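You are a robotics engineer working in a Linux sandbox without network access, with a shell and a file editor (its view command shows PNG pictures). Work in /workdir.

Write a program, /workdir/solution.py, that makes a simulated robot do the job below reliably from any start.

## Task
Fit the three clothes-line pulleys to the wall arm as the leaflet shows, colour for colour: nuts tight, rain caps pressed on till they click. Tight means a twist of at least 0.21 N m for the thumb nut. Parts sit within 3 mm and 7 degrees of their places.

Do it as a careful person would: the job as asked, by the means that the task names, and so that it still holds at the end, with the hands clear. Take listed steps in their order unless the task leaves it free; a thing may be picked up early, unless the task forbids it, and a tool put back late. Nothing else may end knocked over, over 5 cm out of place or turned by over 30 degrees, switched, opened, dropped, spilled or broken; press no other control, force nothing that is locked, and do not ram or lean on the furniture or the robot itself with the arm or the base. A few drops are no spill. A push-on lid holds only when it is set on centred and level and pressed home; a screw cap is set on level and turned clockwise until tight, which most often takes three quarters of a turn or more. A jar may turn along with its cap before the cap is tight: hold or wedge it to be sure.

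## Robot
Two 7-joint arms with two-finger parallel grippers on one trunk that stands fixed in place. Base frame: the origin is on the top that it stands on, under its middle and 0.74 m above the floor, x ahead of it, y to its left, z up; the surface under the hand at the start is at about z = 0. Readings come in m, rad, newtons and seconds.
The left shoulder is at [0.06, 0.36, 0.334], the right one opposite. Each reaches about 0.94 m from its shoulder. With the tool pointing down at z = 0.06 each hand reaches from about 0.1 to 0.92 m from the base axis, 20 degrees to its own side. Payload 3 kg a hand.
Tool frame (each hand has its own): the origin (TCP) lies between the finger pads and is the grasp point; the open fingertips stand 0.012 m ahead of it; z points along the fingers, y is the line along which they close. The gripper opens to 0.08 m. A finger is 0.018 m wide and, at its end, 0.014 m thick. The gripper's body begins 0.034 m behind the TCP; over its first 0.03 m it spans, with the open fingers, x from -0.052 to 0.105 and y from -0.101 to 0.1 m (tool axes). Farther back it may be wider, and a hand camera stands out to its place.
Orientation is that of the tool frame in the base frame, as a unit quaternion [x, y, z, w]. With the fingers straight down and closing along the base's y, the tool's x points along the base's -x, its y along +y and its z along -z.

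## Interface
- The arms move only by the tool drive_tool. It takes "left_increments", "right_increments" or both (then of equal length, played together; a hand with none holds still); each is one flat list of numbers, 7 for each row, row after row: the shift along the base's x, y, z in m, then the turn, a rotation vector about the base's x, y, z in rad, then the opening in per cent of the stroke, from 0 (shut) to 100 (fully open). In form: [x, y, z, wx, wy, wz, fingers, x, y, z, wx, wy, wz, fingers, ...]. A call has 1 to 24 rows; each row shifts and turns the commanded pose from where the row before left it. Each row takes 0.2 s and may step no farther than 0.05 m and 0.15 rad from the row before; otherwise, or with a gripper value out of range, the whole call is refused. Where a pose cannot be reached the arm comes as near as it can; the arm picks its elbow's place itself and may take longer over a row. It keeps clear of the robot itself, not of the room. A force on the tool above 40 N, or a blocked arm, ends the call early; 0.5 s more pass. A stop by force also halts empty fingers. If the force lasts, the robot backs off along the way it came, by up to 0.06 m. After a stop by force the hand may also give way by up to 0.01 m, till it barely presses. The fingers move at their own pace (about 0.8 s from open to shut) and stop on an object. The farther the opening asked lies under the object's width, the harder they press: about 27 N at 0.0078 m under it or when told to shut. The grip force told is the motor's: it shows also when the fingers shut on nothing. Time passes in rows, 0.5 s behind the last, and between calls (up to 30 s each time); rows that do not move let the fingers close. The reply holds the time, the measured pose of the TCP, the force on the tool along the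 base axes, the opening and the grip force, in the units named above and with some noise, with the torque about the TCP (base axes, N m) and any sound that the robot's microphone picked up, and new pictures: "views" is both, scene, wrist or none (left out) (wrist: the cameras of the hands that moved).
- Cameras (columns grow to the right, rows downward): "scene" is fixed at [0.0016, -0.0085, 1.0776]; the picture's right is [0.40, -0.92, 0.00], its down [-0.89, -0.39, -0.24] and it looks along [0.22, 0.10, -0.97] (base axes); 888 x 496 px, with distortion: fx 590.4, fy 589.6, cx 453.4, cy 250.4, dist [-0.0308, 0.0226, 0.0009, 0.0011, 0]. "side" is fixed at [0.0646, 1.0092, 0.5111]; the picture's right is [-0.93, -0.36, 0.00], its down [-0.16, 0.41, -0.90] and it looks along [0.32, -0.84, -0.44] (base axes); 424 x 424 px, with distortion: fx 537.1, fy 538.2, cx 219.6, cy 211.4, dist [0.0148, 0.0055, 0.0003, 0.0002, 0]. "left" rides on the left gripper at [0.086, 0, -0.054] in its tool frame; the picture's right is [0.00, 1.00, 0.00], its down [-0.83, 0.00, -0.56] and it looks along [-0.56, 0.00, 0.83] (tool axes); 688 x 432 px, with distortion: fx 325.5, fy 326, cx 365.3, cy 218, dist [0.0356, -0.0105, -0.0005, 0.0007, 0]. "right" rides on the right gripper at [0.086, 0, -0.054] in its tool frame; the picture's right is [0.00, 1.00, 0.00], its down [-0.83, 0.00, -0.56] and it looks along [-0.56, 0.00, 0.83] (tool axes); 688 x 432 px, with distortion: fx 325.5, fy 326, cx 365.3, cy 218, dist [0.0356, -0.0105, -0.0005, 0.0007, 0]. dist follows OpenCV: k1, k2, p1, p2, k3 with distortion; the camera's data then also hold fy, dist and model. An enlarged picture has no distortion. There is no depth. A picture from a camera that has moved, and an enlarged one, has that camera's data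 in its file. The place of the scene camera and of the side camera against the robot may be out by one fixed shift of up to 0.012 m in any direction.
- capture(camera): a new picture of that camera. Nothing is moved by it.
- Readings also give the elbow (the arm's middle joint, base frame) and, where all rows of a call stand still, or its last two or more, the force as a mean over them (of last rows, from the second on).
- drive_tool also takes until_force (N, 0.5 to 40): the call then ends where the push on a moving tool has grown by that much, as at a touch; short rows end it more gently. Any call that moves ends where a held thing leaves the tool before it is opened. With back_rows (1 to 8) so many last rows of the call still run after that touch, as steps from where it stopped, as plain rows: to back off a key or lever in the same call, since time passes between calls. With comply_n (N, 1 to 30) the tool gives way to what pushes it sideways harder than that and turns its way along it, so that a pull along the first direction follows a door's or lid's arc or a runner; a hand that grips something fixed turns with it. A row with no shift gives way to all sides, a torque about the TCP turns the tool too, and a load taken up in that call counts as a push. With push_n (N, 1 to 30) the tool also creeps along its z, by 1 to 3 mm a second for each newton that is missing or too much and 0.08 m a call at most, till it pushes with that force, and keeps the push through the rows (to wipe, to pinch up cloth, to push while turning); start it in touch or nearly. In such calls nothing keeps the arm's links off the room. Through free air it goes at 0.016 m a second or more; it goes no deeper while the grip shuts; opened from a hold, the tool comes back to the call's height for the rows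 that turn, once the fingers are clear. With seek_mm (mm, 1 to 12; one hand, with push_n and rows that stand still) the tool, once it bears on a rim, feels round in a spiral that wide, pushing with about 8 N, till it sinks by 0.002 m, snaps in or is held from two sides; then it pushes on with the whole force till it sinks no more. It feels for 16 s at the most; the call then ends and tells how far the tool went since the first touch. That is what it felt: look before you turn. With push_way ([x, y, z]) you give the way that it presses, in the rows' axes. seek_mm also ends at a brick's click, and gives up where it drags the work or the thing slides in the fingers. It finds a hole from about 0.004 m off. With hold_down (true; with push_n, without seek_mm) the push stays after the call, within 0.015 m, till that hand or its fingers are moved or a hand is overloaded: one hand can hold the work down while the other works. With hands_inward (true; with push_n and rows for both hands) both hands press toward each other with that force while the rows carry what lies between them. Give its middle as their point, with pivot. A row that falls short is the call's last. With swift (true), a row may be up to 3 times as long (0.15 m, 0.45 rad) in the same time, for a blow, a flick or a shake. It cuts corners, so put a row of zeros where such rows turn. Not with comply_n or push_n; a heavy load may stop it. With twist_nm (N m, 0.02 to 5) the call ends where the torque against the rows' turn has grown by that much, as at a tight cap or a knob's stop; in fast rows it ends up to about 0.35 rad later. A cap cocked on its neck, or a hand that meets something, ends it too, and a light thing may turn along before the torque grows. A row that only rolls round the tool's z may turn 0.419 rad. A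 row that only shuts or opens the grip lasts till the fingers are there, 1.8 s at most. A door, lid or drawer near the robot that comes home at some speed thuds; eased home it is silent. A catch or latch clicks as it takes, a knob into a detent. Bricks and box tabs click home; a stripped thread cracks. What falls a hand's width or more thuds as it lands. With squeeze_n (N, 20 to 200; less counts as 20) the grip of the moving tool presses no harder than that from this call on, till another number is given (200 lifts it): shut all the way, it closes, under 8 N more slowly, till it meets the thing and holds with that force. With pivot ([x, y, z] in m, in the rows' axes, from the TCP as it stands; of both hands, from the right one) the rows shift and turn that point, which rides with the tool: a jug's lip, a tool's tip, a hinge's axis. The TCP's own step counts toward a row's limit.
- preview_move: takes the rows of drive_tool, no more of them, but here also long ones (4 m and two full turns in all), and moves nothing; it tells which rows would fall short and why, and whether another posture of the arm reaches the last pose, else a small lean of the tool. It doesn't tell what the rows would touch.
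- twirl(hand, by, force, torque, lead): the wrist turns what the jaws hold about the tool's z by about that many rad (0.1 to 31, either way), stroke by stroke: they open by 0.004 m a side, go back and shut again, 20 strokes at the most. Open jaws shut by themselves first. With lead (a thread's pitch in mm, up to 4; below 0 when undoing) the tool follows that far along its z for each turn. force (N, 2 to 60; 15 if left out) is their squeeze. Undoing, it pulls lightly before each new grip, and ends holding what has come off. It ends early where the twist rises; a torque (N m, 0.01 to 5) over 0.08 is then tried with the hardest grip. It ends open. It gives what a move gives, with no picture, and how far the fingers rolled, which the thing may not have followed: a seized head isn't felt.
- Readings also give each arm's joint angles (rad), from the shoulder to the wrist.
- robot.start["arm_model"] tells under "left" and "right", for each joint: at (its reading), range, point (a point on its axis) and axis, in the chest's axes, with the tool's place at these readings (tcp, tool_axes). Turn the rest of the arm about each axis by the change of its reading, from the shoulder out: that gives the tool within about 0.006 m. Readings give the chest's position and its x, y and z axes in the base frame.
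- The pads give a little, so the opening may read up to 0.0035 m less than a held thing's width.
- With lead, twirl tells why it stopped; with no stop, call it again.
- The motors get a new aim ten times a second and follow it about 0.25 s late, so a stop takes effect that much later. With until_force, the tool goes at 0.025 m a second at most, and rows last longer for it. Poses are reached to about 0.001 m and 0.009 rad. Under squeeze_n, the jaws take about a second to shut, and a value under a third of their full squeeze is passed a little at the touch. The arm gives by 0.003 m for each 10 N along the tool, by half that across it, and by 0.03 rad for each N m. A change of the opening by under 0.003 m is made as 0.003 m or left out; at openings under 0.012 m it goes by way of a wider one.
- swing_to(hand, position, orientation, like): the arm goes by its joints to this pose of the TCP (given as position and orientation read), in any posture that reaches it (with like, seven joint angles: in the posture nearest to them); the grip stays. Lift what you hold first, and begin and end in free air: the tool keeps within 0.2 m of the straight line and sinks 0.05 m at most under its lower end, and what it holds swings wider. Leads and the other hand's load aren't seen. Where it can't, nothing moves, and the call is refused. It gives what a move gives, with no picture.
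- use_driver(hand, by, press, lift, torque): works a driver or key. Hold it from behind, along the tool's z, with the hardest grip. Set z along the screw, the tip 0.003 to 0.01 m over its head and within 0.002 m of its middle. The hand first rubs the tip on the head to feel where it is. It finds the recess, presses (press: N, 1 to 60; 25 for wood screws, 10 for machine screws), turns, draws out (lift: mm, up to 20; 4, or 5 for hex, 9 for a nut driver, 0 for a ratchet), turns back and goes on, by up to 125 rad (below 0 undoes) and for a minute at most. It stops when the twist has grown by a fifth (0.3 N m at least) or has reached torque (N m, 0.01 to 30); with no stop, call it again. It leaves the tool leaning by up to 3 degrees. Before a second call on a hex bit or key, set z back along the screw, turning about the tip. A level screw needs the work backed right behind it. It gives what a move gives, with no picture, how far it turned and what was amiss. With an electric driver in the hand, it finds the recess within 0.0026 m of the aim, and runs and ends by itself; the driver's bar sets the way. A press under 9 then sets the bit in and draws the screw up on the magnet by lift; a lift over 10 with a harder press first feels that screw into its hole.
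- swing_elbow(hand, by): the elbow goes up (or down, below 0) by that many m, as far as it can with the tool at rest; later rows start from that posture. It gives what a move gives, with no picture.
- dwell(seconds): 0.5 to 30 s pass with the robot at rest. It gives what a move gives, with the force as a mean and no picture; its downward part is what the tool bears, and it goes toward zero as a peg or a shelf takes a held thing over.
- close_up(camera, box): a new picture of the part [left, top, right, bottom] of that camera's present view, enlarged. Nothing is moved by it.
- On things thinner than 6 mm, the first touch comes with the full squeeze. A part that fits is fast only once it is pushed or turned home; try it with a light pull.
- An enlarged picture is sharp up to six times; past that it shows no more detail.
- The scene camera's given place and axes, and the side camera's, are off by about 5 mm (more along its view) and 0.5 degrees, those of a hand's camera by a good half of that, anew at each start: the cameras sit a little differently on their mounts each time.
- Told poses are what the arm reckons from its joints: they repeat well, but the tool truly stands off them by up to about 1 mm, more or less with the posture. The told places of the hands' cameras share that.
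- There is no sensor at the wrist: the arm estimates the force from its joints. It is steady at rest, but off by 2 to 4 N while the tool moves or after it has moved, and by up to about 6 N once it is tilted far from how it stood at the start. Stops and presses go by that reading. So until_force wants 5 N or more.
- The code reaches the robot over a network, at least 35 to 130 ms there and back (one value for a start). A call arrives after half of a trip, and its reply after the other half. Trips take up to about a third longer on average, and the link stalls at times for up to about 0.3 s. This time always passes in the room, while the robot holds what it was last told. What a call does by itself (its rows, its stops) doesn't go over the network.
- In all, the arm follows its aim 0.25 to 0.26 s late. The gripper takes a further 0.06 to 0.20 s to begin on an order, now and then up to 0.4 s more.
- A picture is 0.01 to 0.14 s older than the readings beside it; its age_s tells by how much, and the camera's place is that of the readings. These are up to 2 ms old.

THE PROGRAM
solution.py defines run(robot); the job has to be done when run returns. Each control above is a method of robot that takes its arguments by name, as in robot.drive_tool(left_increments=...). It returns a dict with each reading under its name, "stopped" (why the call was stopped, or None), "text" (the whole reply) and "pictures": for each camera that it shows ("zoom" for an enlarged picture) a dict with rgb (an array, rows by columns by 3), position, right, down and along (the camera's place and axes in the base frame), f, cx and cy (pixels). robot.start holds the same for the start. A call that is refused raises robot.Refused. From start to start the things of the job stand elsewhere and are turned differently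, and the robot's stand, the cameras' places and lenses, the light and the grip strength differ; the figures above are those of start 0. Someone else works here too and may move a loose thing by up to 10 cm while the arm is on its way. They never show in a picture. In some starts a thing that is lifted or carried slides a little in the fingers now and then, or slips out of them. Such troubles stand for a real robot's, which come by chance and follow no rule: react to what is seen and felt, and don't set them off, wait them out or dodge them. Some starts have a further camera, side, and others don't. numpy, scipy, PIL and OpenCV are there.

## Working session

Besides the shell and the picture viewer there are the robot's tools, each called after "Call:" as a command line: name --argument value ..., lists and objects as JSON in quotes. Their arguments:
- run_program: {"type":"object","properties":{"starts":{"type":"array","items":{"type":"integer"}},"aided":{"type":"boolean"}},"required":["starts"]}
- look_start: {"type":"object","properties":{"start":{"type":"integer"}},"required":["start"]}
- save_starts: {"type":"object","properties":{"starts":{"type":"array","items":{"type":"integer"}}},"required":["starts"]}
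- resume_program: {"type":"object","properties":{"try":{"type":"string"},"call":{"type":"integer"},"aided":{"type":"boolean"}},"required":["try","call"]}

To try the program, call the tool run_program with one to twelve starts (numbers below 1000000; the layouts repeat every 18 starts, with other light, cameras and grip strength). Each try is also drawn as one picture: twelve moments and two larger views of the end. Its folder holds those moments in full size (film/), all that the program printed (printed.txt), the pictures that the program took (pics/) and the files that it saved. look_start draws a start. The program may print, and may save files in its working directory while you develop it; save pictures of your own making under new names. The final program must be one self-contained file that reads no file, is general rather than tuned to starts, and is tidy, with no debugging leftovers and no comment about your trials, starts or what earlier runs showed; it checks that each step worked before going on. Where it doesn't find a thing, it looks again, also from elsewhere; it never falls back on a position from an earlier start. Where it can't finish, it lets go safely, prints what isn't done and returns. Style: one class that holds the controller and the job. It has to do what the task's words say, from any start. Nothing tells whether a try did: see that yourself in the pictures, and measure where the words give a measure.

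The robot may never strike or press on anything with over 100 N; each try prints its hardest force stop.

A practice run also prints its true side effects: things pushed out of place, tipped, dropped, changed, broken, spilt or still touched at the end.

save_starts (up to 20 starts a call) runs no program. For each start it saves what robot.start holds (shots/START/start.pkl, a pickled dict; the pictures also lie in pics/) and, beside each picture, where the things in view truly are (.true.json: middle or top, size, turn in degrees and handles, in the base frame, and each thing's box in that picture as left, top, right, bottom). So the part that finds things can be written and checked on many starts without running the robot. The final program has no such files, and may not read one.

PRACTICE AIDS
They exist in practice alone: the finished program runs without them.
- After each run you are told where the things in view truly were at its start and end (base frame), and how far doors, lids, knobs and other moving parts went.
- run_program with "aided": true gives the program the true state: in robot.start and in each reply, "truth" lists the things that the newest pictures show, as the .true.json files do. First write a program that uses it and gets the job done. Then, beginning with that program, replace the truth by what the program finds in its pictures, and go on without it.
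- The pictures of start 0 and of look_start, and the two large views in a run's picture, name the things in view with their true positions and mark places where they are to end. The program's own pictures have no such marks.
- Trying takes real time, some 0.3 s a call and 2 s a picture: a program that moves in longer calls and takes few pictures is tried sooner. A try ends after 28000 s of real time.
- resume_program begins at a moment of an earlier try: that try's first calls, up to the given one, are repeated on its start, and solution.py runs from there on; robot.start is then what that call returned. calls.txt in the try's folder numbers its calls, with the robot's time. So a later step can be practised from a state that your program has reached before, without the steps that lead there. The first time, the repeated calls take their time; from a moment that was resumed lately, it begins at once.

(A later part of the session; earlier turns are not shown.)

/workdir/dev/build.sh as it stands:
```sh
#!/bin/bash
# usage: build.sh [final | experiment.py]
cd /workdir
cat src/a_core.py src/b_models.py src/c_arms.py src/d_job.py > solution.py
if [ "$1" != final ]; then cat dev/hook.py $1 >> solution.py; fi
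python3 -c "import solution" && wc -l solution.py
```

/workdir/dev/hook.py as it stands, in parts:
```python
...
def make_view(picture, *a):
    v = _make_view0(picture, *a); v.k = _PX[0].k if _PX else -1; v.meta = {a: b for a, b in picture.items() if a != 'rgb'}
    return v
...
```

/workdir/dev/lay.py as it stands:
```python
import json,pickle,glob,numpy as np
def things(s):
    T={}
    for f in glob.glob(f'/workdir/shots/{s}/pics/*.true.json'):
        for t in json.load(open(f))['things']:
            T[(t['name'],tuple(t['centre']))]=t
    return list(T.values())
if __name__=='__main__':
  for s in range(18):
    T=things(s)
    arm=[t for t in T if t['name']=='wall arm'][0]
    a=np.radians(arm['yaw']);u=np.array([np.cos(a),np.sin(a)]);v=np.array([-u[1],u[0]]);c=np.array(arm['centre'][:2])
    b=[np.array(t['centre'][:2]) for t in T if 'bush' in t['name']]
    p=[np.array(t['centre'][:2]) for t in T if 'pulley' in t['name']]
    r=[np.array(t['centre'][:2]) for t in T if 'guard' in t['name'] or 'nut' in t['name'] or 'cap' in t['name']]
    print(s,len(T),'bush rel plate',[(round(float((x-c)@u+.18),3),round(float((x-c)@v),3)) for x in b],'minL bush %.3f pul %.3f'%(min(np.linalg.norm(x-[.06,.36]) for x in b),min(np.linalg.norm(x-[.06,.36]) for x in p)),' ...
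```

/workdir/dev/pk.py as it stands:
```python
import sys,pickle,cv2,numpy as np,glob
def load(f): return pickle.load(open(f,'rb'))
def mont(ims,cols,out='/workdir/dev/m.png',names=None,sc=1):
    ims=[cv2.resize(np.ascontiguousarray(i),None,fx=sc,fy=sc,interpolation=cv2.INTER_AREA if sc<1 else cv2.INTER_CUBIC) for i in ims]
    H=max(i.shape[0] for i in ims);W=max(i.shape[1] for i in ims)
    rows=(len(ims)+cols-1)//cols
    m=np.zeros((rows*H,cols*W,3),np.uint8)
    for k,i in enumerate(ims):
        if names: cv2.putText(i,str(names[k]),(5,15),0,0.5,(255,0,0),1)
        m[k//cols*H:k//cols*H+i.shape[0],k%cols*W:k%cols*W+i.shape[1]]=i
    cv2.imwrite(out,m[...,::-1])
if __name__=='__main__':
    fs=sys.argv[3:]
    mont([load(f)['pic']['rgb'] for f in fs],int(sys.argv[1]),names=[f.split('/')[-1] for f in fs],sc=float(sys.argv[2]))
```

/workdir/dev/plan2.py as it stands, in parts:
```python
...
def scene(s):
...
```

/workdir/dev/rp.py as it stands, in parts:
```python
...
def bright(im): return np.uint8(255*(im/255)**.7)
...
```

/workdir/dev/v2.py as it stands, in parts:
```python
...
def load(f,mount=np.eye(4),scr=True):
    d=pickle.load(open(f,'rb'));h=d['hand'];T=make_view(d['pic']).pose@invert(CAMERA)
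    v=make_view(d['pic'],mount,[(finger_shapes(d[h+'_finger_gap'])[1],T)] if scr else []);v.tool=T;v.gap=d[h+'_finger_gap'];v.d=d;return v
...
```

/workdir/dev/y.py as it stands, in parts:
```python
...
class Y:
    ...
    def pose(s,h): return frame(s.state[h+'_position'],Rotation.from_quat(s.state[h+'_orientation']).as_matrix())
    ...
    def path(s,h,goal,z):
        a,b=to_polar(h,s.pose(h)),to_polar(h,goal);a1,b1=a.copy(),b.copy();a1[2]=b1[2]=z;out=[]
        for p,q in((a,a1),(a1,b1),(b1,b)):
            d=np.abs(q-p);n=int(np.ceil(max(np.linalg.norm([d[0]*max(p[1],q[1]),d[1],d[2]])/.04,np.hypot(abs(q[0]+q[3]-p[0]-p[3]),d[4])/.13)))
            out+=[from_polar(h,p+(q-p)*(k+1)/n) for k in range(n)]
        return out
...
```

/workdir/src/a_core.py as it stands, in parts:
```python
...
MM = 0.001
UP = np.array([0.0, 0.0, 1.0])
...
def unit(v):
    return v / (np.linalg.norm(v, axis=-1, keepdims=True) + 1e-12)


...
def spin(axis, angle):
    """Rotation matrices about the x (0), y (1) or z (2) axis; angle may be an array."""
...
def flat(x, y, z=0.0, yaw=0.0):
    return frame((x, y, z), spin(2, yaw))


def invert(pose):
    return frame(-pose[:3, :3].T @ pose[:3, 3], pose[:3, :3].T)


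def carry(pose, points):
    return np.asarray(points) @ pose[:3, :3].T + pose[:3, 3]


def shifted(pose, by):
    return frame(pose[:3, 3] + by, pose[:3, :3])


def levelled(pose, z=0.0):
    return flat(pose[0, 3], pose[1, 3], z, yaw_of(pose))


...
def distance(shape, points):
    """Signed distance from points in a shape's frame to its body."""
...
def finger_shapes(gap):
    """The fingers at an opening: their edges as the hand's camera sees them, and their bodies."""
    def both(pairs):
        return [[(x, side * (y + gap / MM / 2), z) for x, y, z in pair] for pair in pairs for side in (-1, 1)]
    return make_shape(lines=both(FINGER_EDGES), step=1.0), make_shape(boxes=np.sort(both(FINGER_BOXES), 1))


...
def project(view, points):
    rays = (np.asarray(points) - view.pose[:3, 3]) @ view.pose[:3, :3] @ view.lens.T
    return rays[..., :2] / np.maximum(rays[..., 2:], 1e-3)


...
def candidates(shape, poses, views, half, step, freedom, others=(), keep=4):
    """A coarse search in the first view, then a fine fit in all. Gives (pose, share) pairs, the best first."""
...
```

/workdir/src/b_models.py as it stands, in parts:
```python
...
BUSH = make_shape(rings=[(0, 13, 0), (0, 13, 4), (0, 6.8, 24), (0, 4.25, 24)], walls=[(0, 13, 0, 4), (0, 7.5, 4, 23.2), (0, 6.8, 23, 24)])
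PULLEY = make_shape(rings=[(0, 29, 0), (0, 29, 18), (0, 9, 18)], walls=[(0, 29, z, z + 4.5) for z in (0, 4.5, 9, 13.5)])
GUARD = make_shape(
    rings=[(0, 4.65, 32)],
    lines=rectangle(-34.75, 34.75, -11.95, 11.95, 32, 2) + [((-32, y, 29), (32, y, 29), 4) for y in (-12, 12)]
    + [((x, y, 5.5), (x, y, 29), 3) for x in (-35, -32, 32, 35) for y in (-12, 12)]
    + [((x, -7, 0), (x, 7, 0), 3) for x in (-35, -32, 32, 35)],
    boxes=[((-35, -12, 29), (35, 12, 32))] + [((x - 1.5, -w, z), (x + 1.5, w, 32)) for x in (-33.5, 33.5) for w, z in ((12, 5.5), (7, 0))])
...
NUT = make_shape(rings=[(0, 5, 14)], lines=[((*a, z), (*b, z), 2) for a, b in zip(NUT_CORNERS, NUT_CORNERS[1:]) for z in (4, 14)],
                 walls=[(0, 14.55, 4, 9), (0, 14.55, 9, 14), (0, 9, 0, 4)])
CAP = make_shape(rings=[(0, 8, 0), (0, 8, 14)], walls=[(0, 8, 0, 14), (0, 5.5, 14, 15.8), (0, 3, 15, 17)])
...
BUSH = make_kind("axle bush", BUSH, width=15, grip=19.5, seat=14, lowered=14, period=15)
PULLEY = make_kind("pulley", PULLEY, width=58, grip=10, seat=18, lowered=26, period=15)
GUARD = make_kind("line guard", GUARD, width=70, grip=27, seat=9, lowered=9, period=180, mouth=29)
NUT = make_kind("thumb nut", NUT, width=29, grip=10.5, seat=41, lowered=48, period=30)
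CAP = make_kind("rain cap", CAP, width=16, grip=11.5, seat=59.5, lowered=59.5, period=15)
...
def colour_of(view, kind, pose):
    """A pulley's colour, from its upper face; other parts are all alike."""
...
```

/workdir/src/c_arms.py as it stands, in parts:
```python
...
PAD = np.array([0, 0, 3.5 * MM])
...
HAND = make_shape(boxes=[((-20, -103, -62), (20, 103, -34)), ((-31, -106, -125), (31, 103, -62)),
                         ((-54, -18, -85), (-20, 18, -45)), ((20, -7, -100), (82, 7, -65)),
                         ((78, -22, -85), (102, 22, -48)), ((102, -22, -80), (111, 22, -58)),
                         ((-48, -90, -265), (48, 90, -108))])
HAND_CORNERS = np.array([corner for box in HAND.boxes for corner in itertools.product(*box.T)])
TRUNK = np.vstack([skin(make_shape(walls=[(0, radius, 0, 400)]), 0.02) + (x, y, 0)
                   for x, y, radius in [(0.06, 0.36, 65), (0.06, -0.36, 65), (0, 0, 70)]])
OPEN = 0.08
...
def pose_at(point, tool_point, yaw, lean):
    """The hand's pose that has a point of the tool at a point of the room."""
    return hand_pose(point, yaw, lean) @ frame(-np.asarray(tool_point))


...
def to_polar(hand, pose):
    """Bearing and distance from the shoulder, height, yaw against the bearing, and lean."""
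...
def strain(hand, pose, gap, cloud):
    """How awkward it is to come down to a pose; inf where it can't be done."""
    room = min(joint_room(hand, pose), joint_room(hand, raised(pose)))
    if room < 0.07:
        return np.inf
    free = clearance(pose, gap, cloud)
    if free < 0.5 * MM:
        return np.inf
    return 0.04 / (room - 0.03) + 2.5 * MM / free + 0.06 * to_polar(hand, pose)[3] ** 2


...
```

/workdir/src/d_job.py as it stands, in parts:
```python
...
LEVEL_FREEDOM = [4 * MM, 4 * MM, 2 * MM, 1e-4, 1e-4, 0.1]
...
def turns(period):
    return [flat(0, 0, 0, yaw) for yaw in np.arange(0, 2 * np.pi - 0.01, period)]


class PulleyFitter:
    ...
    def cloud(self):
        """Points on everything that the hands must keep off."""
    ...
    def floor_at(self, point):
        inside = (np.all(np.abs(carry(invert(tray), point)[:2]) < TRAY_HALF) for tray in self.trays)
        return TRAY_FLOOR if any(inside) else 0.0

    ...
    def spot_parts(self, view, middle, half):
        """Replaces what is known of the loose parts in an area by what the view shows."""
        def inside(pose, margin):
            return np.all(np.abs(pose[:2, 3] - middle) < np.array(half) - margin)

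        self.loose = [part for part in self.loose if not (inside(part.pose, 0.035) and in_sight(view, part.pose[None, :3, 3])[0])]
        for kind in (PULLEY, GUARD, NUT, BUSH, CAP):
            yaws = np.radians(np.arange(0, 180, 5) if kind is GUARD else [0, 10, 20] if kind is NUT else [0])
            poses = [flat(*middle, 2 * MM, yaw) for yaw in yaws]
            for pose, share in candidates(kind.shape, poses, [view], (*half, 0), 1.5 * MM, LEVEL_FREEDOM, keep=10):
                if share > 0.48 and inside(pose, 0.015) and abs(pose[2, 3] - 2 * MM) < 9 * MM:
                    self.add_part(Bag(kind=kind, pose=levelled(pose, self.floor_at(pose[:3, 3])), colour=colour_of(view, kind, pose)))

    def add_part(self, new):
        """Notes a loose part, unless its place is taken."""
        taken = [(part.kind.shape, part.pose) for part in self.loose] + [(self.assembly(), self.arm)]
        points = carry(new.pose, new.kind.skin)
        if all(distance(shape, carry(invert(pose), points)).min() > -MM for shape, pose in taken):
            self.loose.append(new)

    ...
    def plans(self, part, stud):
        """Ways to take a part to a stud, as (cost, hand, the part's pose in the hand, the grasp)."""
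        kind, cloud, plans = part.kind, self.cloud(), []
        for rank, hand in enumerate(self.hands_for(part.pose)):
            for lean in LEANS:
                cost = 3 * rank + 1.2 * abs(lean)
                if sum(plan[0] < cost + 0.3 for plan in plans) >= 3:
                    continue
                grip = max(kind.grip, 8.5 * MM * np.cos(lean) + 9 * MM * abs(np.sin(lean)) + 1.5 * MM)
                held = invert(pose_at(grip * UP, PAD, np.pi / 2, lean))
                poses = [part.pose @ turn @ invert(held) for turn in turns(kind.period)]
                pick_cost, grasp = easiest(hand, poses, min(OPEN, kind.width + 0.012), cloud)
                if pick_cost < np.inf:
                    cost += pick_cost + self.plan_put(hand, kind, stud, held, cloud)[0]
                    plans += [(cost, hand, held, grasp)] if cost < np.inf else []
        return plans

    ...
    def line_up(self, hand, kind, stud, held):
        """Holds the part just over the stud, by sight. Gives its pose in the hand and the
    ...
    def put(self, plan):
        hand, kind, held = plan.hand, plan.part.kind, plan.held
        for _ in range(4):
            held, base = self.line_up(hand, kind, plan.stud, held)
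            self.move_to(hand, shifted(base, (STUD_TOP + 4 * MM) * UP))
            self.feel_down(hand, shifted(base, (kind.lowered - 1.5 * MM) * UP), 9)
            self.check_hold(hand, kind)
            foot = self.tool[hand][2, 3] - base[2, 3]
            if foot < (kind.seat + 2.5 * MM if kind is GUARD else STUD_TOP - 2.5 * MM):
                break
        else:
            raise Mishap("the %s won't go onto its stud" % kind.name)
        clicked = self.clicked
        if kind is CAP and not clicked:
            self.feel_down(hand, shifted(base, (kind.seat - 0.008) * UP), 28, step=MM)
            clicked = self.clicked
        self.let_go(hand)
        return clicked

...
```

```bash
cd /workdir && cat > dev/plan3.py <<'E'
from plan2 import *
for s,kind,hand,lean,yaw in ((11,GUARD,'right',20,21),(14,GUARD,'right',30,34),(14,BUSH,'left',50,39),(14,BUSH,'left',50,24),(14,BUSH,'left',50,-19),(14,BUSH,'left',55,54),(5,BUSH,'left',45,35)):
    f=scene(s);part=min([p for p in f.loose if p.kind is kind],key=lambda p:p.pose[0,3]);f.loose=[p for p in f.loose if p.kind is not kind or p is part];cloud=f.cloud();lean=np.radians(lean)
    grip=max(kind.grip,8.5*MM*np.cos(lean)+9*MM*abs(np.sin(lean))+1.5*MM);held=invert(pose_at(grip*UP,PAD,np.pi/2,lean))
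    p=min([part.pose@t@invert(held) for t in turns(kind.period)],key=lambda p:abs(np.degrees(to_polar(hand,p)[3])-yaw))
    q=carry(invert(p),cloud);print(s,kind.name,'lowest',carry(p,HAND_CORNERS)[:,2].min().round(4))
    for sh in (HAND,finger_shapes(min(OPEN,kind.width+.012))[1]):
        d=distance(sh,q);i=d.argmin();print('   ',(d[i]*1000).round(1),(cloud[i]*1000).round(),(q[i]*1000).round())
E
cd dev && python3 plan3.py
```

```text
11 line guard lowest 0.0581
    -2.0 [ 70.   0. 229.] [ -40.   88. -221.]
    4.5 [ 193. -122.   33.] [  7. -35.   4.]
14 line guard lowest 0.046
    -5.7 [ 70.  -0. 229.] [ -42.   80. -249.]
    4.5 [ 135. -163.   27.] [ 4. 35. 11.]
14 axle bush lowest 0.0133
    9.9 [259. 445.  22.] [-64.  -2. -70.]
    3.1 [200. 366.   8.] [-11. -13.  14.]
14 axle bush lowest 0.0133
    -1.0 [263. 300.  60.] [  14. -102.  -37.]
    3.2 [184. 386.   8.] [-12.  13.  14.]
14 axle bush lowest 0.0133
    -11.8 [249. 300.  60.] [-19. -60. -76.]
    3.2 [193. 388.   8.] [-11.  13.  14.]
14 axle bush lowest 0.0071
    -3.5 [213. 448.  18.] [-48.  15. -54.]
    3.6 [178. 378.   8.] [-11.  13.  15.]
5 axle bush lowest 0.0196
    -0.1 [231. 501.  22.] [-54.  14. -48.]
    3.2 [219. 423.   8.] [-12. -13.  14.]
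```

```bash
cd /workdir && python3 - <<'E'
import sys;sys.path.insert(0,'/workdir/dev')
from rp import *
ims=[]
for s,c in ((0,'side'),(0,'scene')):
    d=pickle.load(open(f'shots/{s}/start.pkl','rb'));v=make_view(d['pictures'][c]);im=bright(v.rgb)
    for z in (0,.1,.2,.3,.4,.5):
        for r,col in ((.03,(255,0,0)),(.07,(0,0,255))):
            for u in project(v,spin(2,np.linspace(0,6.28,30))@(r,0,z)): cv2.circle(im,tuple(int(a) for a in u),1,col,-1)
    ims.append(im)
mont(ims,2,sc=.9)
E
```

```text
(no output)
```

View /workdir/dev/m.png

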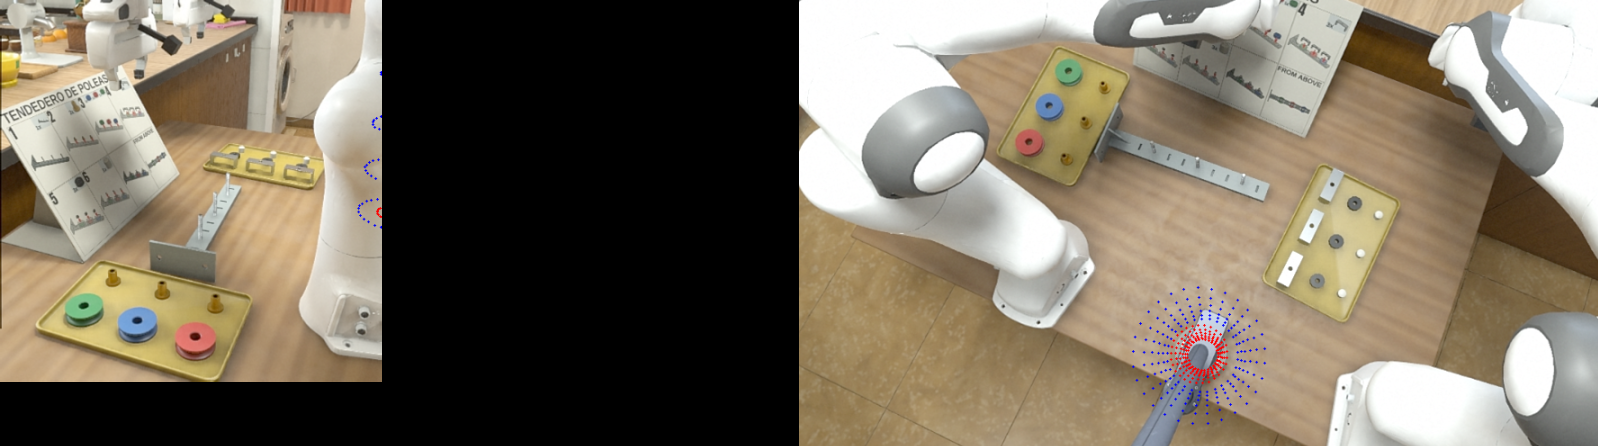

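```bash
cd /workdir && python3 - <<'E'
p='src/c_arms.py';s=open(p).read()
s=s.replace("(0, 0, 70)]])","(0, 0, 40)]])").replace("if room < 0.07:","if room < 0.045:")
open(p,'w').write(s)
p='src/d_job.py';s=open(p).read()
a=s.index("        for kind in (PULLEY, GUARD, NUT, BUSH, CAP):");b=s.index("    def add_part")
s=s[:a]+'''        seen = []
        for kind in (PULLEY, GUARD, NUT, BUSH, CAP):
            yaws = np.radians(np.arange(0, 180, 5) if kind is GUARD else [0, 10, 20] if kind is NUT else [0])
            poses = [flat(*middle, 2 * MM, yaw) for yaw in yaws]
            for pose, share in candidates(kind.shape, poses, [view], (*half, 0), 1.5 * MM, LEVEL_FREEDOM, keep=10):
                if share > 0.38 and inside(pose, 0.015) and abs(pose[2, 3] - 2 * MM) < 9 * MM:
                    seen.append(Bag(kind=kind, pose=levelled(pose, self.floor_at(pose[:3, 3])), colour=colour_of(view, kind, pose),
                                    doubtful=share < 0.48))
        for part in sorted(seen, key=lambda part: part.doubtful):
            self.add_part(part)

'''+s[b:]
s=s.replace("cost = 3 * rank + 1.2 * abs(lean)","cost = 3 * rank + 1.2 * abs(lean) + 4 * part.doubtful")
s=s.replace('''        for _ in range(4):
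            held, base = self.line_up(hand, kind, plan.stud, held)
''','''        for nudge in (0, -1.2, 1.2, -2.2, 2.2):
            held, base = self.line_up(hand, kind, plan.stud, held)
            base = shifted(base, nudge * MM * unit(base[:3, 0] * (1, 1, 0)))
''')
open(p,'w').write(s)
E
dev/build.sh
```

```text
1253 solution.py
```

Call:
run_program --starts '[36,37,38,40,41,43,45,46,47,49,50,53]' --aided true

```text
start 36: the program ran to its end; ended at 992 s after 516 calls; force stops 1, the hardest at 40 N; side effects: none; picture: runs/027_start36/film.png
truly, at the start (base frame, m): wall arm middle [0.345, 0.185, 0.034], turned -87.0 degrees; axle bush middle [0.253, 0.428, 0.016], turned -90.0 degrees; green pulley middle [0.437, 0.515, 0.013], turned -90.0 degrees; line guard middle [0.219, -0.098, 0.02], turned -4.0 degrees; axle bush middle [0.345, 0.428, 0.016], turned -90.0 degrees; red pulley middle [0.253, 0.515, 0.013], turned -90.0 degrees; line guard middle [0.318, -0.105, 0.02], turned -4.0 degrees; axle bush middle [0.437, 0.428, 0.016], turned -90.0 degrees; blue pulley middle [0.345, 0.515, 0.013], turned -90.0 degrees; line guard middle [0.417, -0.113, 0.02], turned -4.0 degrees; thumb nut middle [0.222, -0.159, 0.011], turned -94.0 degrees; rain cap middle [0.218, -0.212, 0.013], turned -94.0 degrees; thumb nut middle [0.314, -0.165, 0.011], turned -94.0 degrees; rain cap middle [0.31, -0.219, 0.013], turned -94.0 degrees; thumb nut middle [0.405, -0.172, 0.011], turned -94.0 degrees; rain cap middle [0.401, -0.226, 0.013], turned -94.0 degrees
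truly, at the end (base frame, m): wall arm middle [0.346, 0.182, 0.034], turned -88.0 degrees; axle bush middle [0.35, 0.057, 0.026], turned 154.0 degrees; green pulley middle [0.344, 0.257, 0.027], turned -161.0 degrees; line guard middle [0.35, 0.057, 0.025], turned -89.0 degrees; axle bush middle [0.347, 0.157, 0.026], turned 152.0 degrees; red pulley middle [0.347, 0.156, 0.027], turned -164.0 degrees; line guard middle [0.347, 0.157, 0.025], turned -88.0 degrees; axle bush middle [0.344, 0.257, 0.026], turned -130.0 degrees; blue pulley middle [0.35, 0.057, 0.027], turned 174.0 degrees; line guard middle [0.345, 0.257, 0.025], turned -88.0 degrees; thumb nut middle [0.35, 0.057, 0.048], turned -82.0 degrees; rain cap middle [0.35, 0.057, 0.068], turned -105.0 degrees; thumb nut middle [0.347, 0.157, 0.048], turned -81.0 degrees; rain cap middle [0.347, 0.157, 0.068], turned -79.0 degrees; thumb nut middle [0.344, 0.257, 0.048], turned -50.0 degrees; rain cap middle [0.344, 0.257, 0.068], turned -92.0 degrees
All three pulleys are fitted.

start 37: the program ran to its end; ended at 1427 s after 767 calls; force stops 2, the hardest at 59 N; side effects: none; picture: runs/027_start37/film.png
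truly, at the start (base frame, m): wall arm middle [0.338, 0.162, 0.034], turned -91.0 degrees; axle bush middle [0.231, 0.424, 0.016], turned -91.0 degrees; green pulley middle [0.416, 0.51, 0.013], turned -91.0 degrees; line guard middle [0.234, -0.107, 0.02], turned -2.0 degrees; axle bush middle [0.323, 0.423, 0.016], turned -91.0 degrees; red pulley middle [0.232, 0.511, 0.013], turned -91.0 degrees; line guard middle [0.334, -0.11, 0.02], turned -2.0 degrees; axle bush middle [0.415, 0.423, 0.016], turned -91.0 degrees; blue pulley middle [0.324, 0.51, 0.013], turned -91.0 degrees; line guard middle [0.433, -0.113, 0.02], turned -2.0 degrees; thumb nut middle [0.24, -0.168, 0.011], turned -92.0 degrees; rain cap middle [0.238, -0.222, 0.013], turned -92.0 degrees; thumb nut middle [0.332, -0.17, 0.011], turned -92.0 degrees; rain cap middle [0.33, -0.224, 0.013], turned -92.0 degrees; thumb nut middle [0.424, -0.173, 0.011], turned -92.0 degrees; rain cap middle [0.422, -0.227, 0.013], turned -92.0 degrees
truly, at the end (base frame, m): wall arm middle [0.342, 0.157, 0.034], turned -91.0 degrees; axle bush middle [0.34, 0.032, 0.026], turned 171.0 degrees; green pulley middle [0.343, 0.232, 0.028], turned -168.0 degrees; line guard middle [0.34, 0.032, 0.025], turned -91.0 degrees; axle bush middle [0.341, 0.132, 0.026], turned 153.0 degrees; red pulley middle [0.341, 0.132, 0.027], turned -178.0 degrees; line guard middle [0.342, 0.132, 0.025], turned -91.0 degrees; axle bush middle [0.343, 0.232, 0.026], turned -138.0 degrees; blue pulley middle [0.34, 0.032, 0.027], turned 167.0 degrees; line guard middle [0.343, 0.232, 0.025], turned -91.0 degrees; thumb nut middle [0.34, 0.032, 0.048], turned -79.0 degrees; rain cap middle [0.341, 0.132, 0.068], turned -114.0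 degrees; thumb nut middle [0.341, 0.132, 0.048], turned -49.0 degrees; rain cap middle [0.387, 0.141, 0.008], turned -69.0 degrees; thumb nut middle [0.343, 0.232, 0.048], turned -47.0 degrees; rain cap middle [0.343, 0.232, 0.068], turned -122.0 degrees
the wall arm is not where it was
the rain cap is not where it was
the rain cap is not where it was
the rain cap is not where it was
the rain cap is not where it was
the rain cap is not where it was
the rain cap is not where it was
Not finished: no rain cap can be found and reached

start 38: the program ran to its end; ended at 1034 s after 586 calls; force stops 0; side effects: none; picture: runs/027_start38/film.png
truly, at the start (base frame, m): wall arm middle [0.342, 0.167, 0.034], turned -89.0 degrees; axle bush middle [0.252, 0.429, 0.016], turned -93.0 degrees; green pulley middle [0.44, 0.507, 0.013], turned -93.0 degrees; line guard middle [0.225, -0.101, 0.02], turned 5.0 degrees; axle bush middle [0.343, 0.425, 0.016], turned -93.0 degrees; red pulley middle [0.256, 0.516, 0.013], turned -93.0 degrees; line guard middle [0.324, -0.092, 0.02], turned 5.0 degrees; axle bush middle [0.435, 0.42, 0.016], turned -93.0 degrees; blue pulley middle [0.348, 0.512, 0.013], turned -93.0 degrees; line guard middle [0.423, -0.084, 0.02], turned 5.0 degrees; thumb nut middle [0.238, -0.16, 0.011], turned -85.0 degrees; rain cap middle [0.242, -0.214, 0.013], turned -85.0 degrees; thumb nut middle [0.329, -0.152, 0.011], turned -85.0 degrees; rain cap middle [0.334, -0.206, 0.013], turned -85.0 degrees; thumb nut middle [0.421, -0.144, 0.011], turned -85.0 degrees; rain cap middle [0.426, -0.198, 0.013], turned -85.0 degrees
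truly, at the end (base frame, m): wall arm middle [0.34, 0.166, 0.034], turned -89.0 degrees; axle bush middle [0.342, 0.04, 0.026], turned 172.0 degrees; green pulley middle [0.339, 0.241, 0.027], turned -154.0 degrees; line guard middle [0.342, 0.041, 0.025], turned -89.0 degrees; axle bush middle [0.341, 0.141, 0.026], turned 166.0 degrees; red pulley middle [0.341, 0.141, 0.027], turned -166.0 degrees; line guard middle [0.34, 0.141, 0.025], turned -89.0 degrees; axle bush middle [0.339, 0.241, 0.026], turned -135.0 degrees; blue pulley middle [0.342, 0.04, 0.027], turned 175.0 degrees; line guard middle [0.338, 0.241, 0.025], turned -89.0 degrees; thumb nut middle [0.343, 0.041, 0.048], turned -49.0 degrees; rain cap middle [0.343, 0.041, 0.068], turned -142.0 degrees; thumb nut middle [0.341, 0.141, 0.048], turned -50.0 degrees; rain cap middle [0.341, 0.141, 0.068], turned -100.0 degrees; thumb nut middle [0.339, 0.241, 0.048], turned -49.0 degrees; rain cap middle [0.339, 0.241, 0.068], turned -97.0 degrees
the axle bush is not where it was
the line guard is not where it was
All three pulleys are fitted.

start 40: the program ran to its end; ended at 902 s after 499 calls; force stops 0; side effects: none; picture: runs/027_start40/film.png
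truly, at the start (base frame, m): wall arm middle [0.342, 0.06, 0.034], turned -89.0 degrees; axle bush middle [0.231, 0.328, 0.016], turned -89.0 degrees; green pulley middle [0.413, 0.419, 0.013], turned -89.0 degrees; line guard middle [0.226, -0.219, 0.02], turned 2.0 degrees; axle bush middle [0.323, 0.33, 0.016], turned -89.0 degrees; red pulley middle [0.229, 0.415, 0.013], turned -89.0 degrees; line guard middle [0.325, -0.215, 0.02], turned 2.0 degrees; axle bush middle [0.415, 0.333, 0.016], turned -89.0 degrees; blue pulley middle [0.321, 0.417, 0.013], turned -89.0 degrees; line guard middle [0.424, -0.211, 0.02], turned 2.0 degrees; thumb nut middle [0.235, -0.278, 0.011], turned -88.0 degrees; rain cap middle [0.238, -0.332, 0.013], turned -88.0 degrees; thumb nut middle [0.327, -0.275, 0.011], turned -88.0 degrees; rain cap middle [0.33, -0.329, 0.013], turned -88.0 degrees; thumb nut middle [0.419, -0.271, 0.011], turned -88.0 degrees; rain cap middle [0.421, -0.325, 0.013], turned -88.0 degrees
truly, at the end (base frame, m): wall arm middle [0.343, 0.059, 0.034], turned -89.0 degrees; axle bush middle [0.345, -0.066, 0.026], turned -107.0 degrees; green pulley middle [0.342, 0.133, 0.027], turned -142.0 degrees; line guard middle [0.345, -0.066, 0.025], turned -89.0 degrees; axle bush middle [0.343, 0.034, 0.026], turned 166.0 degrees; red pulley middle [0.343, 0.033, 0.027], turned -86.0 degrees; line guard middle [0.344, 0.034, 0.025], turned -89.0 degrees; axle bush middle [0.341, 0.133, 0.026], turned 171.0 degrees; blue pulley middle [0.345, -0.066, 0.027], turned 171.0 degrees; line guard middle [0.342, 0.134, 0.025], turned -89.0 degrees; thumb nut middle [0.346, -0.066, 0.048], turned -79.0 degrees; rain cap middle [0.346, -0.066, 0.068],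 turned -103.0 degrees; thumb nut middle [0.344, 0.034, 0.048], turned -52.0 degrees; rain cap middle [0.344, 0.034, 0.068], turned 5.0 degrees; thumb nut middle [0.342, 0.134, 0.048], turned -20.0 degrees; rain cap middle [0.342, 0.134, 0.068], turned 36.0 degrees
the pulley is not where it was
All three pulleys are fitted.

start 41: the program ran to its end; ended at 597 s after 336 calls; force stops 0; side effects: none; picture: runs/027_start41/film.png
truly, at the start (base frame, m): wall arm middle [0.286, 0.189, 0.034], turned -90.0 degrees; axle bush middle [0.207, 0.429, 0.016], turned -89.0 degrees; green pulley middle [0.39, 0.519, 0.013], turned -89.0 degrees; line guard middle [0.187, -0.077, 0.02], turned -11.0 degrees; axle bush middle [0.299, 0.431, 0.016], turned -89.0 degrees; red pulley middle [0.206, 0.516, 0.013], turned -89.0 degrees; line guard middle [0.284, -0.096, 0.02], turned -11.0 degrees; axle bush middle [0.391, 0.432, 0.016], turned -89.0 degrees; blue pulley middle [0.298, 0.518, 0.013], turned -89.0 degrees; line guard middle [0.382, -0.116, 0.02], turned -11.0 degrees; thumb nut middle [0.182, -0.137, 0.011], turned -101.0 degrees; rain cap middle [0.172, -0.19, 0.013], turned -101.0 degrees; thumb nut middle [0.272, -0.155, 0.011], turned -101.0 degrees; rain cap middle [0.262, -0.208, 0.013], turned -101.0 degrees; thumb nut middle [0.363, -0.173, 0.011], turned -101.0 degrees; rain cap middle [0.352, -0.226, 0.013], turned -101.0 degrees
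truly, at the end (base frame, m): wall arm middle [0.286, 0.185, 0.034], turned -90.0 degrees; axle bush middle [0.285, 0.06, 0.026], turned 170.0 degrees; green pulley middle [0.286, 0.261, 0.027], turned -172.0 degrees; line guard middle [0.285, 0.06, 0.025], turned -90.0 degrees; axle bush middle [0.286, 0.16, 0.026], turned 159.0 degrees; red pulley middle [0.286, 0.16, 0.027], turned 147.0 degrees; line guard middle [0.285, 0.16, 0.025], turned -90.0 degrees; axle bush middle [0.286, 0.261, 0.026], turned -147.0 degrees; blue pulley middle [0.286, 0.06, 0.027], turned 173.0 degrees; line guard middle [0.286, 0.26, 0.025], turned -90.0 degrees; thumb nut middle [0.182, -0.137, 0.011], turned -101.0 degrees; rain cap middle [0.172, -0.19, 0.013], turned -101.0 degrees; thumb nut middle [0.285, 0.16, 0.055], turned -62.0 degrees; rain cap middle [0.262, -0.208, 0.013], turned -101.0 degrees; thumb nut middle [0.286, 0.26, 0.048], turned -49.0 degrees; rain cap middle [0.352, -0.226, 0.013], turned -101.0 degrees
Not finished: the wall arm is not where it was

start 43: the program ran to its end; ended at 464 s after 252 calls; force stops 1, the hardest at 57 N; side effects: none; picture: runs/027_start43/film.png
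truly, at the start (base frame, m): wall arm middle [0.285, 0.17, 0.034], turned -90.0 degrees; axle bush middle [0.197, 0.426, 0.016], turned -89.0 degrees; green pulley middle [0.38, 0.515, 0.013], turned -89.0 degrees; line guard middle [0.186, -0.096, 0.02], turned -1.0 degrees; axle bush middle [0.289, 0.427, 0.016], turned -89.0 degrees; red pulley middle [0.196, 0.513, 0.013], turned -89.0 degrees; line guard middle [0.285, -0.098, 0.02], turned -1.0 degrees; axle bush middle [0.381, 0.428, 0.016], turned -89.0 degrees; blue pulley middle [0.288, 0.514, 0.013], turned -89.0 degrees; line guard middle [0.384, -0.101, 0.02], turned -1.0 degrees; thumb nut middle [0.192, -0.156, 0.011], turned -91.0 degrees; rain cap middle [0.191, -0.21, 0.013], turned -91.0 degrees; thumb nut middle [0.284, -0.158, 0.011], turned -91.0 degrees; rain cap middle [0.282, -0.212, 0.013], turned -91.0 degrees; thumb nut middle [0.376, -0.16, 0.011], turned -91.0 degrees; rain cap middle [0.374, -0.214, 0.013], turned -91.0 degrees
truly, at the end (base frame, m): wall arm middle [0.285, 0.17, 0.034], turned -90.0 degrees; axle bush middle [0.286, 0.045, 0.026], turned -174.0 degrees; green pulley middle [0.286, 0.245, 0.027], turned -174.0 degrees; line guard middle [0.285, 0.145, 0.025], turned -90.0 degrees; axle bush middle [0.286, 0.145, 0.026], turned 167.0 degrees; red pulley middle [0.286, 0.146, 0.027], turned -136.0 degrees; line guard middle [0.285, 0.245, 0.025], turned -90.0 degrees; axle bush middle [0.286, 0.245, 0.026], turned -140.0 degrees; blue pulley middle [0.286, 0.044, 0.027], turned 179.0 degrees; line guard middle [0.373, -0.134, 0.016], turned 0.0 degrees; thumb nut middle [0.192, -0.156, 0.011], turned -91.0 degrees; rain cap middle [0.191, -0.21, 0.013], turned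 -91.0 degrees; thumb nut middle [0.284, -0.158, 0.011], turned -91.0 degrees; rain cap middle [0.282, -0.212, 0.013], turned -91.0 degrees; thumb nut middle [0.376, -0.16, 0.011], turned -91.0 degrees; rain cap middle [0.374, -0.214, 0.013], turned -91.0 degrees
the line guard is not where it was
the line guard is not where it was
Not finished: no line guard can be found and reached

start 45: the program ran to its end; ended at 922 s after 502 calls; force stops 0; side effects: none; picture: runs/027_start45/film.png
truly, at the start (base frame, m): wall arm middle [0.335, 0.17, 0.034], turned -90.0 degrees; axle bush middle [0.245, 0.413, 0.016], turned -85.0 degrees; green pulley middle [0.421, 0.515, 0.013], turned -85.0 degrees; line guard middle [0.231, -0.114, 0.02], turned 5.0 degrees; axle bush middle [0.337, 0.421, 0.016], turned -85.0 degrees; red pulley middle [0.238, 0.5, 0.013], turned -85.0 degrees; line guard middle [0.33, -0.105, 0.02], turned 5.0 degrees; axle bush middle [0.429, 0.429, 0.016], turned -85.0 degrees; blue pulley middle [0.33, 0.508, 0.013], turned -85.0 degrees; line guard middle [0.429, -0.097, 0.02], turned 5.0 degrees; thumb nut middle [0.243, -0.173, 0.011], turned -85.0 degrees; rain cap middle [0.248, -0.227, 0.013], turned -85.0 degrees; thumb nut middle [0.335, -0.165, 0.011], turned -85.0 degrees; rain cap middle [0.34, -0.219, 0.013], turned -85.0 degrees; thumb nut middle [0.427, -0.157, 0.011], turned -85.0 degrees; rain cap middle [0.431, -0.211, 0.013], turned -85.0 degrees
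truly, at the end (base frame, m): wall arm middle [0.334, 0.212, 0.034], turned -108.0 degrees; axle bush middle [0.296, 0.093, 0.026], turned 152.0 degrees; green pulley middle [0.358, 0.283, 0.027], turned -149.0 degrees; line guard middle [0.295, 0.093, 0.025], turned -108.0 degrees; axle bush middle [0.326, 0.188, 0.026], turned 151.0 degrees; red pulley middle [0.326, 0.188, 0.027], turned 151.0 degrees; line guard middle [0.326, 0.188, 0.025], turned -108.0 degrees; axle bush middle [0.358, 0.283, 0.026], turned -147.0 degrees; blue pulley middle [0.296, 0.093, 0.027], turned 151.0 degrees; line guard middle [0.357, 0.283, 0.025], turned -109.0 degrees; thumb nut middle [0.326, 0.189, 0.062], turned -138.0 degrees; rain cap middle [0.248, -0.227, 0.013], turned -85.0 degrees; thumb nut middle [0.326, 0.188, 0.048], turned -84.0 degrees; rain cap middle [0.34, -0.219, 0.013], turned -85.0 degrees; thumb nut middle [0.357, 0.283, 0.048], turned -71.0 degrees; rain cap middle [0.431, -0.211, 0.013], turned -85.0 degrees
the pulley is not where it was
the wall arm is not where it was
Not finished: the thumb nut is not between the fingers

start 46: the program ran to its end; ended at 1046 s after 582 calls; force stops 0; side effects: none; picture: runs/027_start46/film.png
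truly, at the start (base frame, m): wall arm middle [0.291, 0.081, 0.034], turned -90.0 degrees; axle bush middle [0.2, 0.33, 0.016], turned -90.0 degrees; green pulley middle [0.385, 0.417, 0.013], turned -90.0 degrees; line guard middle [0.198, -0.186, 0.02], turned -8.0 degrees; axle bush middle [0.292, 0.33, 0.016], turned -90.0 degrees; red pulley middle [0.201, 0.417, 0.013], turned -90.0 degrees; line guard middle [0.297, -0.2, 0.02], turned -8.0 degrees; axle bush middle [0.384, 0.33, 0.016], turned -90.0 degrees; blue pulley middle [0.293, 0.417, 0.013], turned -90.0 degrees; line guard middle [0.395, -0.213, 0.02], turned -8.0 degrees; thumb nut middle [0.198, -0.247, 0.011], turned -98.0 degrees; rain cap middle [0.19, -0.3, 0.013], turned -98.0 degrees; thumb nut middle [0.289, -0.259, 0.011], turned -98.0 degrees; rain cap middle [0.281, -0.313, 0.013], turned -98.0 degrees; thumb nut middle [0.38, -0.272, 0.011], turned -98.0 degrees; rain cap middle [0.373, -0.325, 0.013], turned -98.0 degrees
truly, at the end (base frame, m): wall arm middle [0.294, 0.079, 0.034], turned -90.0 degrees; axle bush middle [0.294, -0.046, 0.026], turned 152.0 degrees; green pulley middle [0.295, 0.155, 0.027], turned 176.0 degrees; line guard middle [0.294, -0.046, 0.025], turned -91.0 degrees; axle bush middle [0.294, 0.054, 0.026], turned 125.0 degrees; red pulley middle [0.294, 0.053, 0.027], turned -133.0 degrees; line guard middle [0.294, 0.054, 0.025], turned -90.0 degrees; axle bush middle [0.295, 0.154, 0.026], turned -163.0 degrees; blue pulley middle [0.294, -0.047, 0.027], turned 172.0 degrees; line guard middle [0.295, 0.154, 0.025], turned -90.0 degrees; thumb nut middle [0.294, -0.046, 0.048], turned -109.0 degrees; rain cap middle [0.294, -0.046, 0.068], turned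 -103.0 degrees; thumb nut middle [0.294, 0.054, 0.048], turned -47.0 degrees; rain cap middle [0.294, 0.054, 0.068], turned -108.0 degrees; thumb nut middle [0.295, 0.154, 0.048], turned -79.0 degrees; rain cap middle [0.295, 0.154, 0.068], turned -82.0 degrees
the rain cap is not where it was
All three pulleys are fitted.

start 47: the program ran to its end; ended at 936 s after 518 calls; force stops 0; side effects: none; picture: runs/027_start47/film.png
truly, at the start (base frame, m): wall arm middle [0.285, 0.17, 0.034], turned -90.0 degrees; axle bush middle [0.211, 0.417, 0.016], turned -90.0 degrees; green pulley middle [0.395, 0.503, 0.013], turned -90.0 degrees; line guard middle [0.158, -0.115, 0.02], turned 0.0 degrees; axle bush middle [0.303, 0.417, 0.016], turned -90.0 degrees; red pulley middle [0.211, 0.504, 0.013], turned -90.0 degrees; line guard middle [0.258, -0.116, 0.02], turned 0.0 degrees; axle bush middle [0.395, 0.416, 0.016], turned -90.0 degrees; blue pulley middle [0.303, 0.504, 0.013], turned -90.0 degrees; line guard middle [0.357, -0.117, 0.02], turned 0.0 degrees; thumb nut middle [0.165, -0.175, 0.011], turned -90.0 degrees; rain cap middle [0.165, -0.229, 0.013], turned -90.0 degrees; thumb nut middle [0.257, -0.176, 0.011], turned -90.0 degrees; rain cap middle [0.257, -0.23, 0.013], turned -90.0 degrees; thumb nut middle [0.349, -0.177, 0.011], turned -90.0 degrees; rain cap middle [0.349, -0.231, 0.013], turned -90.0 degrees
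truly, at the end (base frame, m): wall arm middle [0.283, 0.17, 0.034], turned -91.0 degrees; axle bush middle [0.281, 0.045, 0.026], turned 170.0 degrees; green pulley middle [0.284, 0.246, 0.027], turned -167.0 degrees; line guard middle [0.281, 0.046, 0.025], turned -91.0 degrees; axle bush middle [0.282, 0.145, 0.026], turned 160.0 degrees; red pulley middle [0.283, 0.146, 0.027], turned -126.0 degrees; line guard middle [0.282, 0.146, 0.025], turned -91.0 degrees; axle bush middle [0.284, 0.245, 0.026], turned -136.0 degrees; blue pulley middle [0.281, 0.044, 0.027], turned 162.0 degrees; line guard middle [0.284, 0.246, 0.025], turned -91.0 degrees; thumb nut middle [0.281, 0.045, 0.048], turned -84.0 degrees; rain cap middle [0.281, 0.045, 0.068], turned -109.0 degrees; thumb nut middle [0.282, 0.145, 0.048], turned -54.0 degrees; rain cap middle [0.282, 0.145, 0.068], turned -76.0 degrees; thumb nut middle [0.284, 0.245, 0.048], turned -68.0 degrees; rain cap middle [0.284, 0.245, 0.068], turned -91.0 degrees
the pulley is not where it was
All three pulleys are fitted.

start 49: the program ran to its end; ended at 369 s after 201 calls; force stops 4, the hardest at 60 N; side effects: none; picture: runs/027_start49/film.png
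truly, at the start (base frame, m): wall arm middle [0.289, 0.106, 0.034], turned -91.0 degrees; axle bush middle [0.193, 0.352, 0.016], turned -83.0 degrees; green pulley middle [0.365, 0.461, 0.013], turned -83.0 degrees; line guard middle [0.192, -0.136, 0.02], turned -3.0 degrees; axle bush middle [0.284, 0.363, 0.016], turned -83.0 degrees; red pulley middle [0.182, 0.439, 0.013], turned -83.0 degrees; line guard middle [0.291, -0.141, 0.02], turned -3.0 degrees; axle bush middle [0.375, 0.375, 0.016], turned -83.0 degrees; blue pulley middle [0.273, 0.45, 0.013], turned -83.0 degrees; line guard middle [0.39, -0.146, 0.02], turned -3.0 degrees; thumb nut middle [0.196, -0.196, 0.011], turned -93.0 degrees; rain cap middle [0.194, -0.25, 0.013], turned -93.0 degrees; thumb nut middle [0.288, -0.201, 0.011], turned -93.0 degrees; rain cap middle [0.286, -0.255, 0.013], turned -93.0 degrees; thumb nut middle [0.38, -0.205, 0.011], turned -93.0 degrees; rain cap middle [0.377, -0.259, 0.013], turned -93.0 degrees
truly, at the end (base frame, m): wall arm middle [0.288, 0.107, 0.034], turned -91.0 degrees; axle bush middle [0.285, -0.018, 0.026], turned 110.0 degrees; green pulley middle [0.29, 0.182, 0.04], turned -172.0 degrees; line guard middle [0.192, -0.136, 0.02], turned -3.0 degrees; axle bush middle [0.287, 0.082, 0.026], turned 169.0 degrees; red pulley middle [0.341, 0.148, 0.009], turned 48.0 degrees; line guard middle [0.291, -0.141, 0.02], turned -3.0 degrees; axle bush middle [0.289, 0.182, 0.026], turned -142.0 degrees; blue pulley middle [0.358, 0.058, 0.009], turned -158.0 degrees; line guard middle [0.39, -0.146, 0.02], turned -3.0 degrees; thumb nut middle [0.196, -0.196, 0.011], turned -93.0 degrees; rain cap middle [0.194, -0.25, 0.013], turned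 -93.0 degrees; thumb nut middle [0.288, -0.201, 0.011], turned -93.0 degrees; rain cap middle [0.286, -0.255, 0.013], turned -93.0 degrees; thumb nut middle [0.38, -0.205, 0.011], turned -93.0 degrees; rain cap middle [0.377, -0.259, 0.013], turned -93.0 degrees
the left arm fell short
stopped in row 22 (left hand): the force on the tool passed its limit at 60 N (the readings are from after the stop) (hand on the other arm); the commanded pose is now the measured one
stopped in row 12 (left hand): the force on the tool passed its limit at 40 N (the readings are from after the stop) (hand on the other arm); the commanded pose is now the measured one
stopped in row 7 (right hand): the force on the tool passed its limit at 46 N (the readings are from after the stop) (hand on the other arm); the commanded pose is now the measured one
Not finished: stopped in row 4 (right hand): the force on the tool passed its limit at 40 N (the readings are from after the stop); the commanded pose is now the measured one

start 50: the program ran to its end; ended at 413 s after 294 calls; force stops 1, the hardest at 59 N; side effects: none; picture: runs/027_start50/film.png
truly, at the start (base frame, m): wall arm middle [0.285, 0.12, 0.034], turned -90.0 degrees; axle bush middle [0.191, 0.375, 0.016], turned -88.0 degrees; green pulley middle [0.372, 0.468, 0.013], turned -88.0 degrees; line guard middle [0.169, -0.152, 0.02], turned 7.0 degrees; axle bush middle [0.283, 0.378, 0.016], turned -88.0 degrees; red pulley middle [0.188, 0.462, 0.013], turned -88.0 degrees; line guard middle [0.268, -0.14, 0.02], turned 7.0 degrees; axle bush middle [0.375, 0.381, 0.016], turned -88.0 degrees; blue pulley middle [0.28, 0.465, 0.013], turned -88.0 degrees; line guard middle [0.366,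 -0.129, 0.02], turned 7.0 degrees; thumb nut middle [0.183, -0.211, 0.011], turned -83.0 degrees; rain cap middle [0.19, -0.265, 0.013], turned -83.0 degrees; thumb nut middle [0.275, -0.2, 0.011], turned -83.0 degrees; rain cap middle [0.281, -0.254, 0.013], turned -83.0 degrees; thumb nut middle [0.366, -0.189, 0.011], turned -83.0 degrees; rain cap middle [0.373, -0.243, 0.013], turned -83.0 degrees
truly, at the end (base frame, m): wall arm middle [0.284, 0.121, 0.034], turned -90.0 degrees; axle bush middle [0.283, -0.004, 0.026], turned 107.0 degrees; green pulley middle [0.285, 0.196, 0.042], turned -162.0 degrees; line guard middle [0.169, -0.152, 0.02], turned 7.0 degrees; axle bush middle [0.283, 0.096, 0.026], turned 167.0 degrees; red pulley middle [0.365, 0.151, 0.009], turned -61.0 degrees; line guard middle [0.268, -0.14, 0.02], turned 7.0 degrees; axle bush middle [0.284, 0.196, 0.026], turned -148.0 degrees; blue pulley middle [0.333, 0.053, 0.009], turned 165.0 degrees; line guard middle [0.366, -0.129, 0.02], turned 7.0 degrees; thumb nut middle [0.183, -0.211, 0.011], turned -83.0 degrees; rain cap middle [0.19, -0.265, 0.013], turned -83.0 degrees; thumb nut middle [0.275, -0.2, 0.011], turned -83.0 degrees; rain cap middle [0.281, -0.254, 0.013], turned -83.0 degrees; thumb nut middle [0.366, -0.189, 0.011], turned -83.0 degrees; rain cap middle [0.373, -0.243, 0.013], turned -83.0 degrees
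the pulley is not where it was
the left arm fell short
stopped in row 18 (left hand): the force on the tool passed its limit at 59 N (the readings are from after the stop) (hand on the other arm); the commanded pose is now the measured one
the pulley won't go onto its stud
the left arm fell short
Not finished: the left arm fell short

start 53: the program ran to its end; ended at 192 s after 108 calls; force stops 0; side effects: none; picture: runs/027_start53/film.png
truly, at the start (base frame, m): wall arm middle [0.347, 0.163, 0.034], turned -99.0 degrees; axle bush middle [0.181, 0.423, 0.016], turned -88.0 degrees; green pulley middle [0.361, 0.518, 0.013], turned -88.0 degrees; line guard middle [0.194, -0.107, 0.02], turned 0.0 degrees; axle bush middle [0.273, 0.427, 0.016], turned -88.0 degrees; red pulley middle [0.177, 0.51, 0.013], turned -88.0 degrees; line guard middle [0.293, -0.107, 0.02], turned 0.0 degrees; axle bush middle [0.365, 0.431, 0.016], turned -88.0 degrees; blue pulley middle [0.269, 0.514, 0.013], turned -88.0 degrees; line guard middle [0.392, -0.107, 0.02], turned 0.0 degrees; thumb nut middle [0.201, -0.167, 0.011], turned -90.0 degrees; rain cap middle [0.202, -0.221, 0.013], turned -90.0 degrees; thumb nut middle [0.293, -0.167, 0.011], turned -90.0 degrees; rain cap middle [0.294, -0.221, 0.013], turned -90.0 degrees; thumb nut middle [0.385, -0.167, 0.011], turned -90.0 degrees; rain cap middle [0.386, -0.221, 0.013], turned -90.0 degrees
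truly, at the end (base frame, m): wall arm middle [0.347, 0.163, 0.034], turned -99.0 degrees; axle bush middle [0.327, 0.039, 0.026], turned 172.0 degrees; green pulley middle [0.361, 0.518, 0.013], turned -88.0 degrees; line guard middle [0.194, -0.107, 0.02], turned 0.0 degrees; axle bush middle [0.343, 0.138, 0.026], turned -142.0 degrees; red pulley middle [0.177, 0.51, 0.013], turned -88.0 degrees; line guard middle [0.293, -0.107, 0.02], turned 0.0 degrees; axle bush middle [0.358, 0.237, 0.026], turned 173.0 degrees; blue pulley middle [0.269, 0.514, 0.013], turned -88.0 degrees; line guard middle [0.392, -0.107, 0.02], turned 0.0 degrees; thumb nut middle [0.201, -0.167, 0.011], turned -90.0 degrees; rain cap middle [0.202, -0.221, 0.013], turned -90.0 degrees; thumb nut middle [0.293, -0.167, 0.011], turned -90.0 degrees; rain cap middle [0.294, -0.221, 0.013], turned -90.0 degrees; thumb nut middle [0.385, -0.167, 0.011], turned -90.0 degrees; rain cap middle [0.386, -0.221, 0.013], turned -90.0 degrees
the axle bush is not between the fingers
Not finished: no axle bush can be found and reached
```

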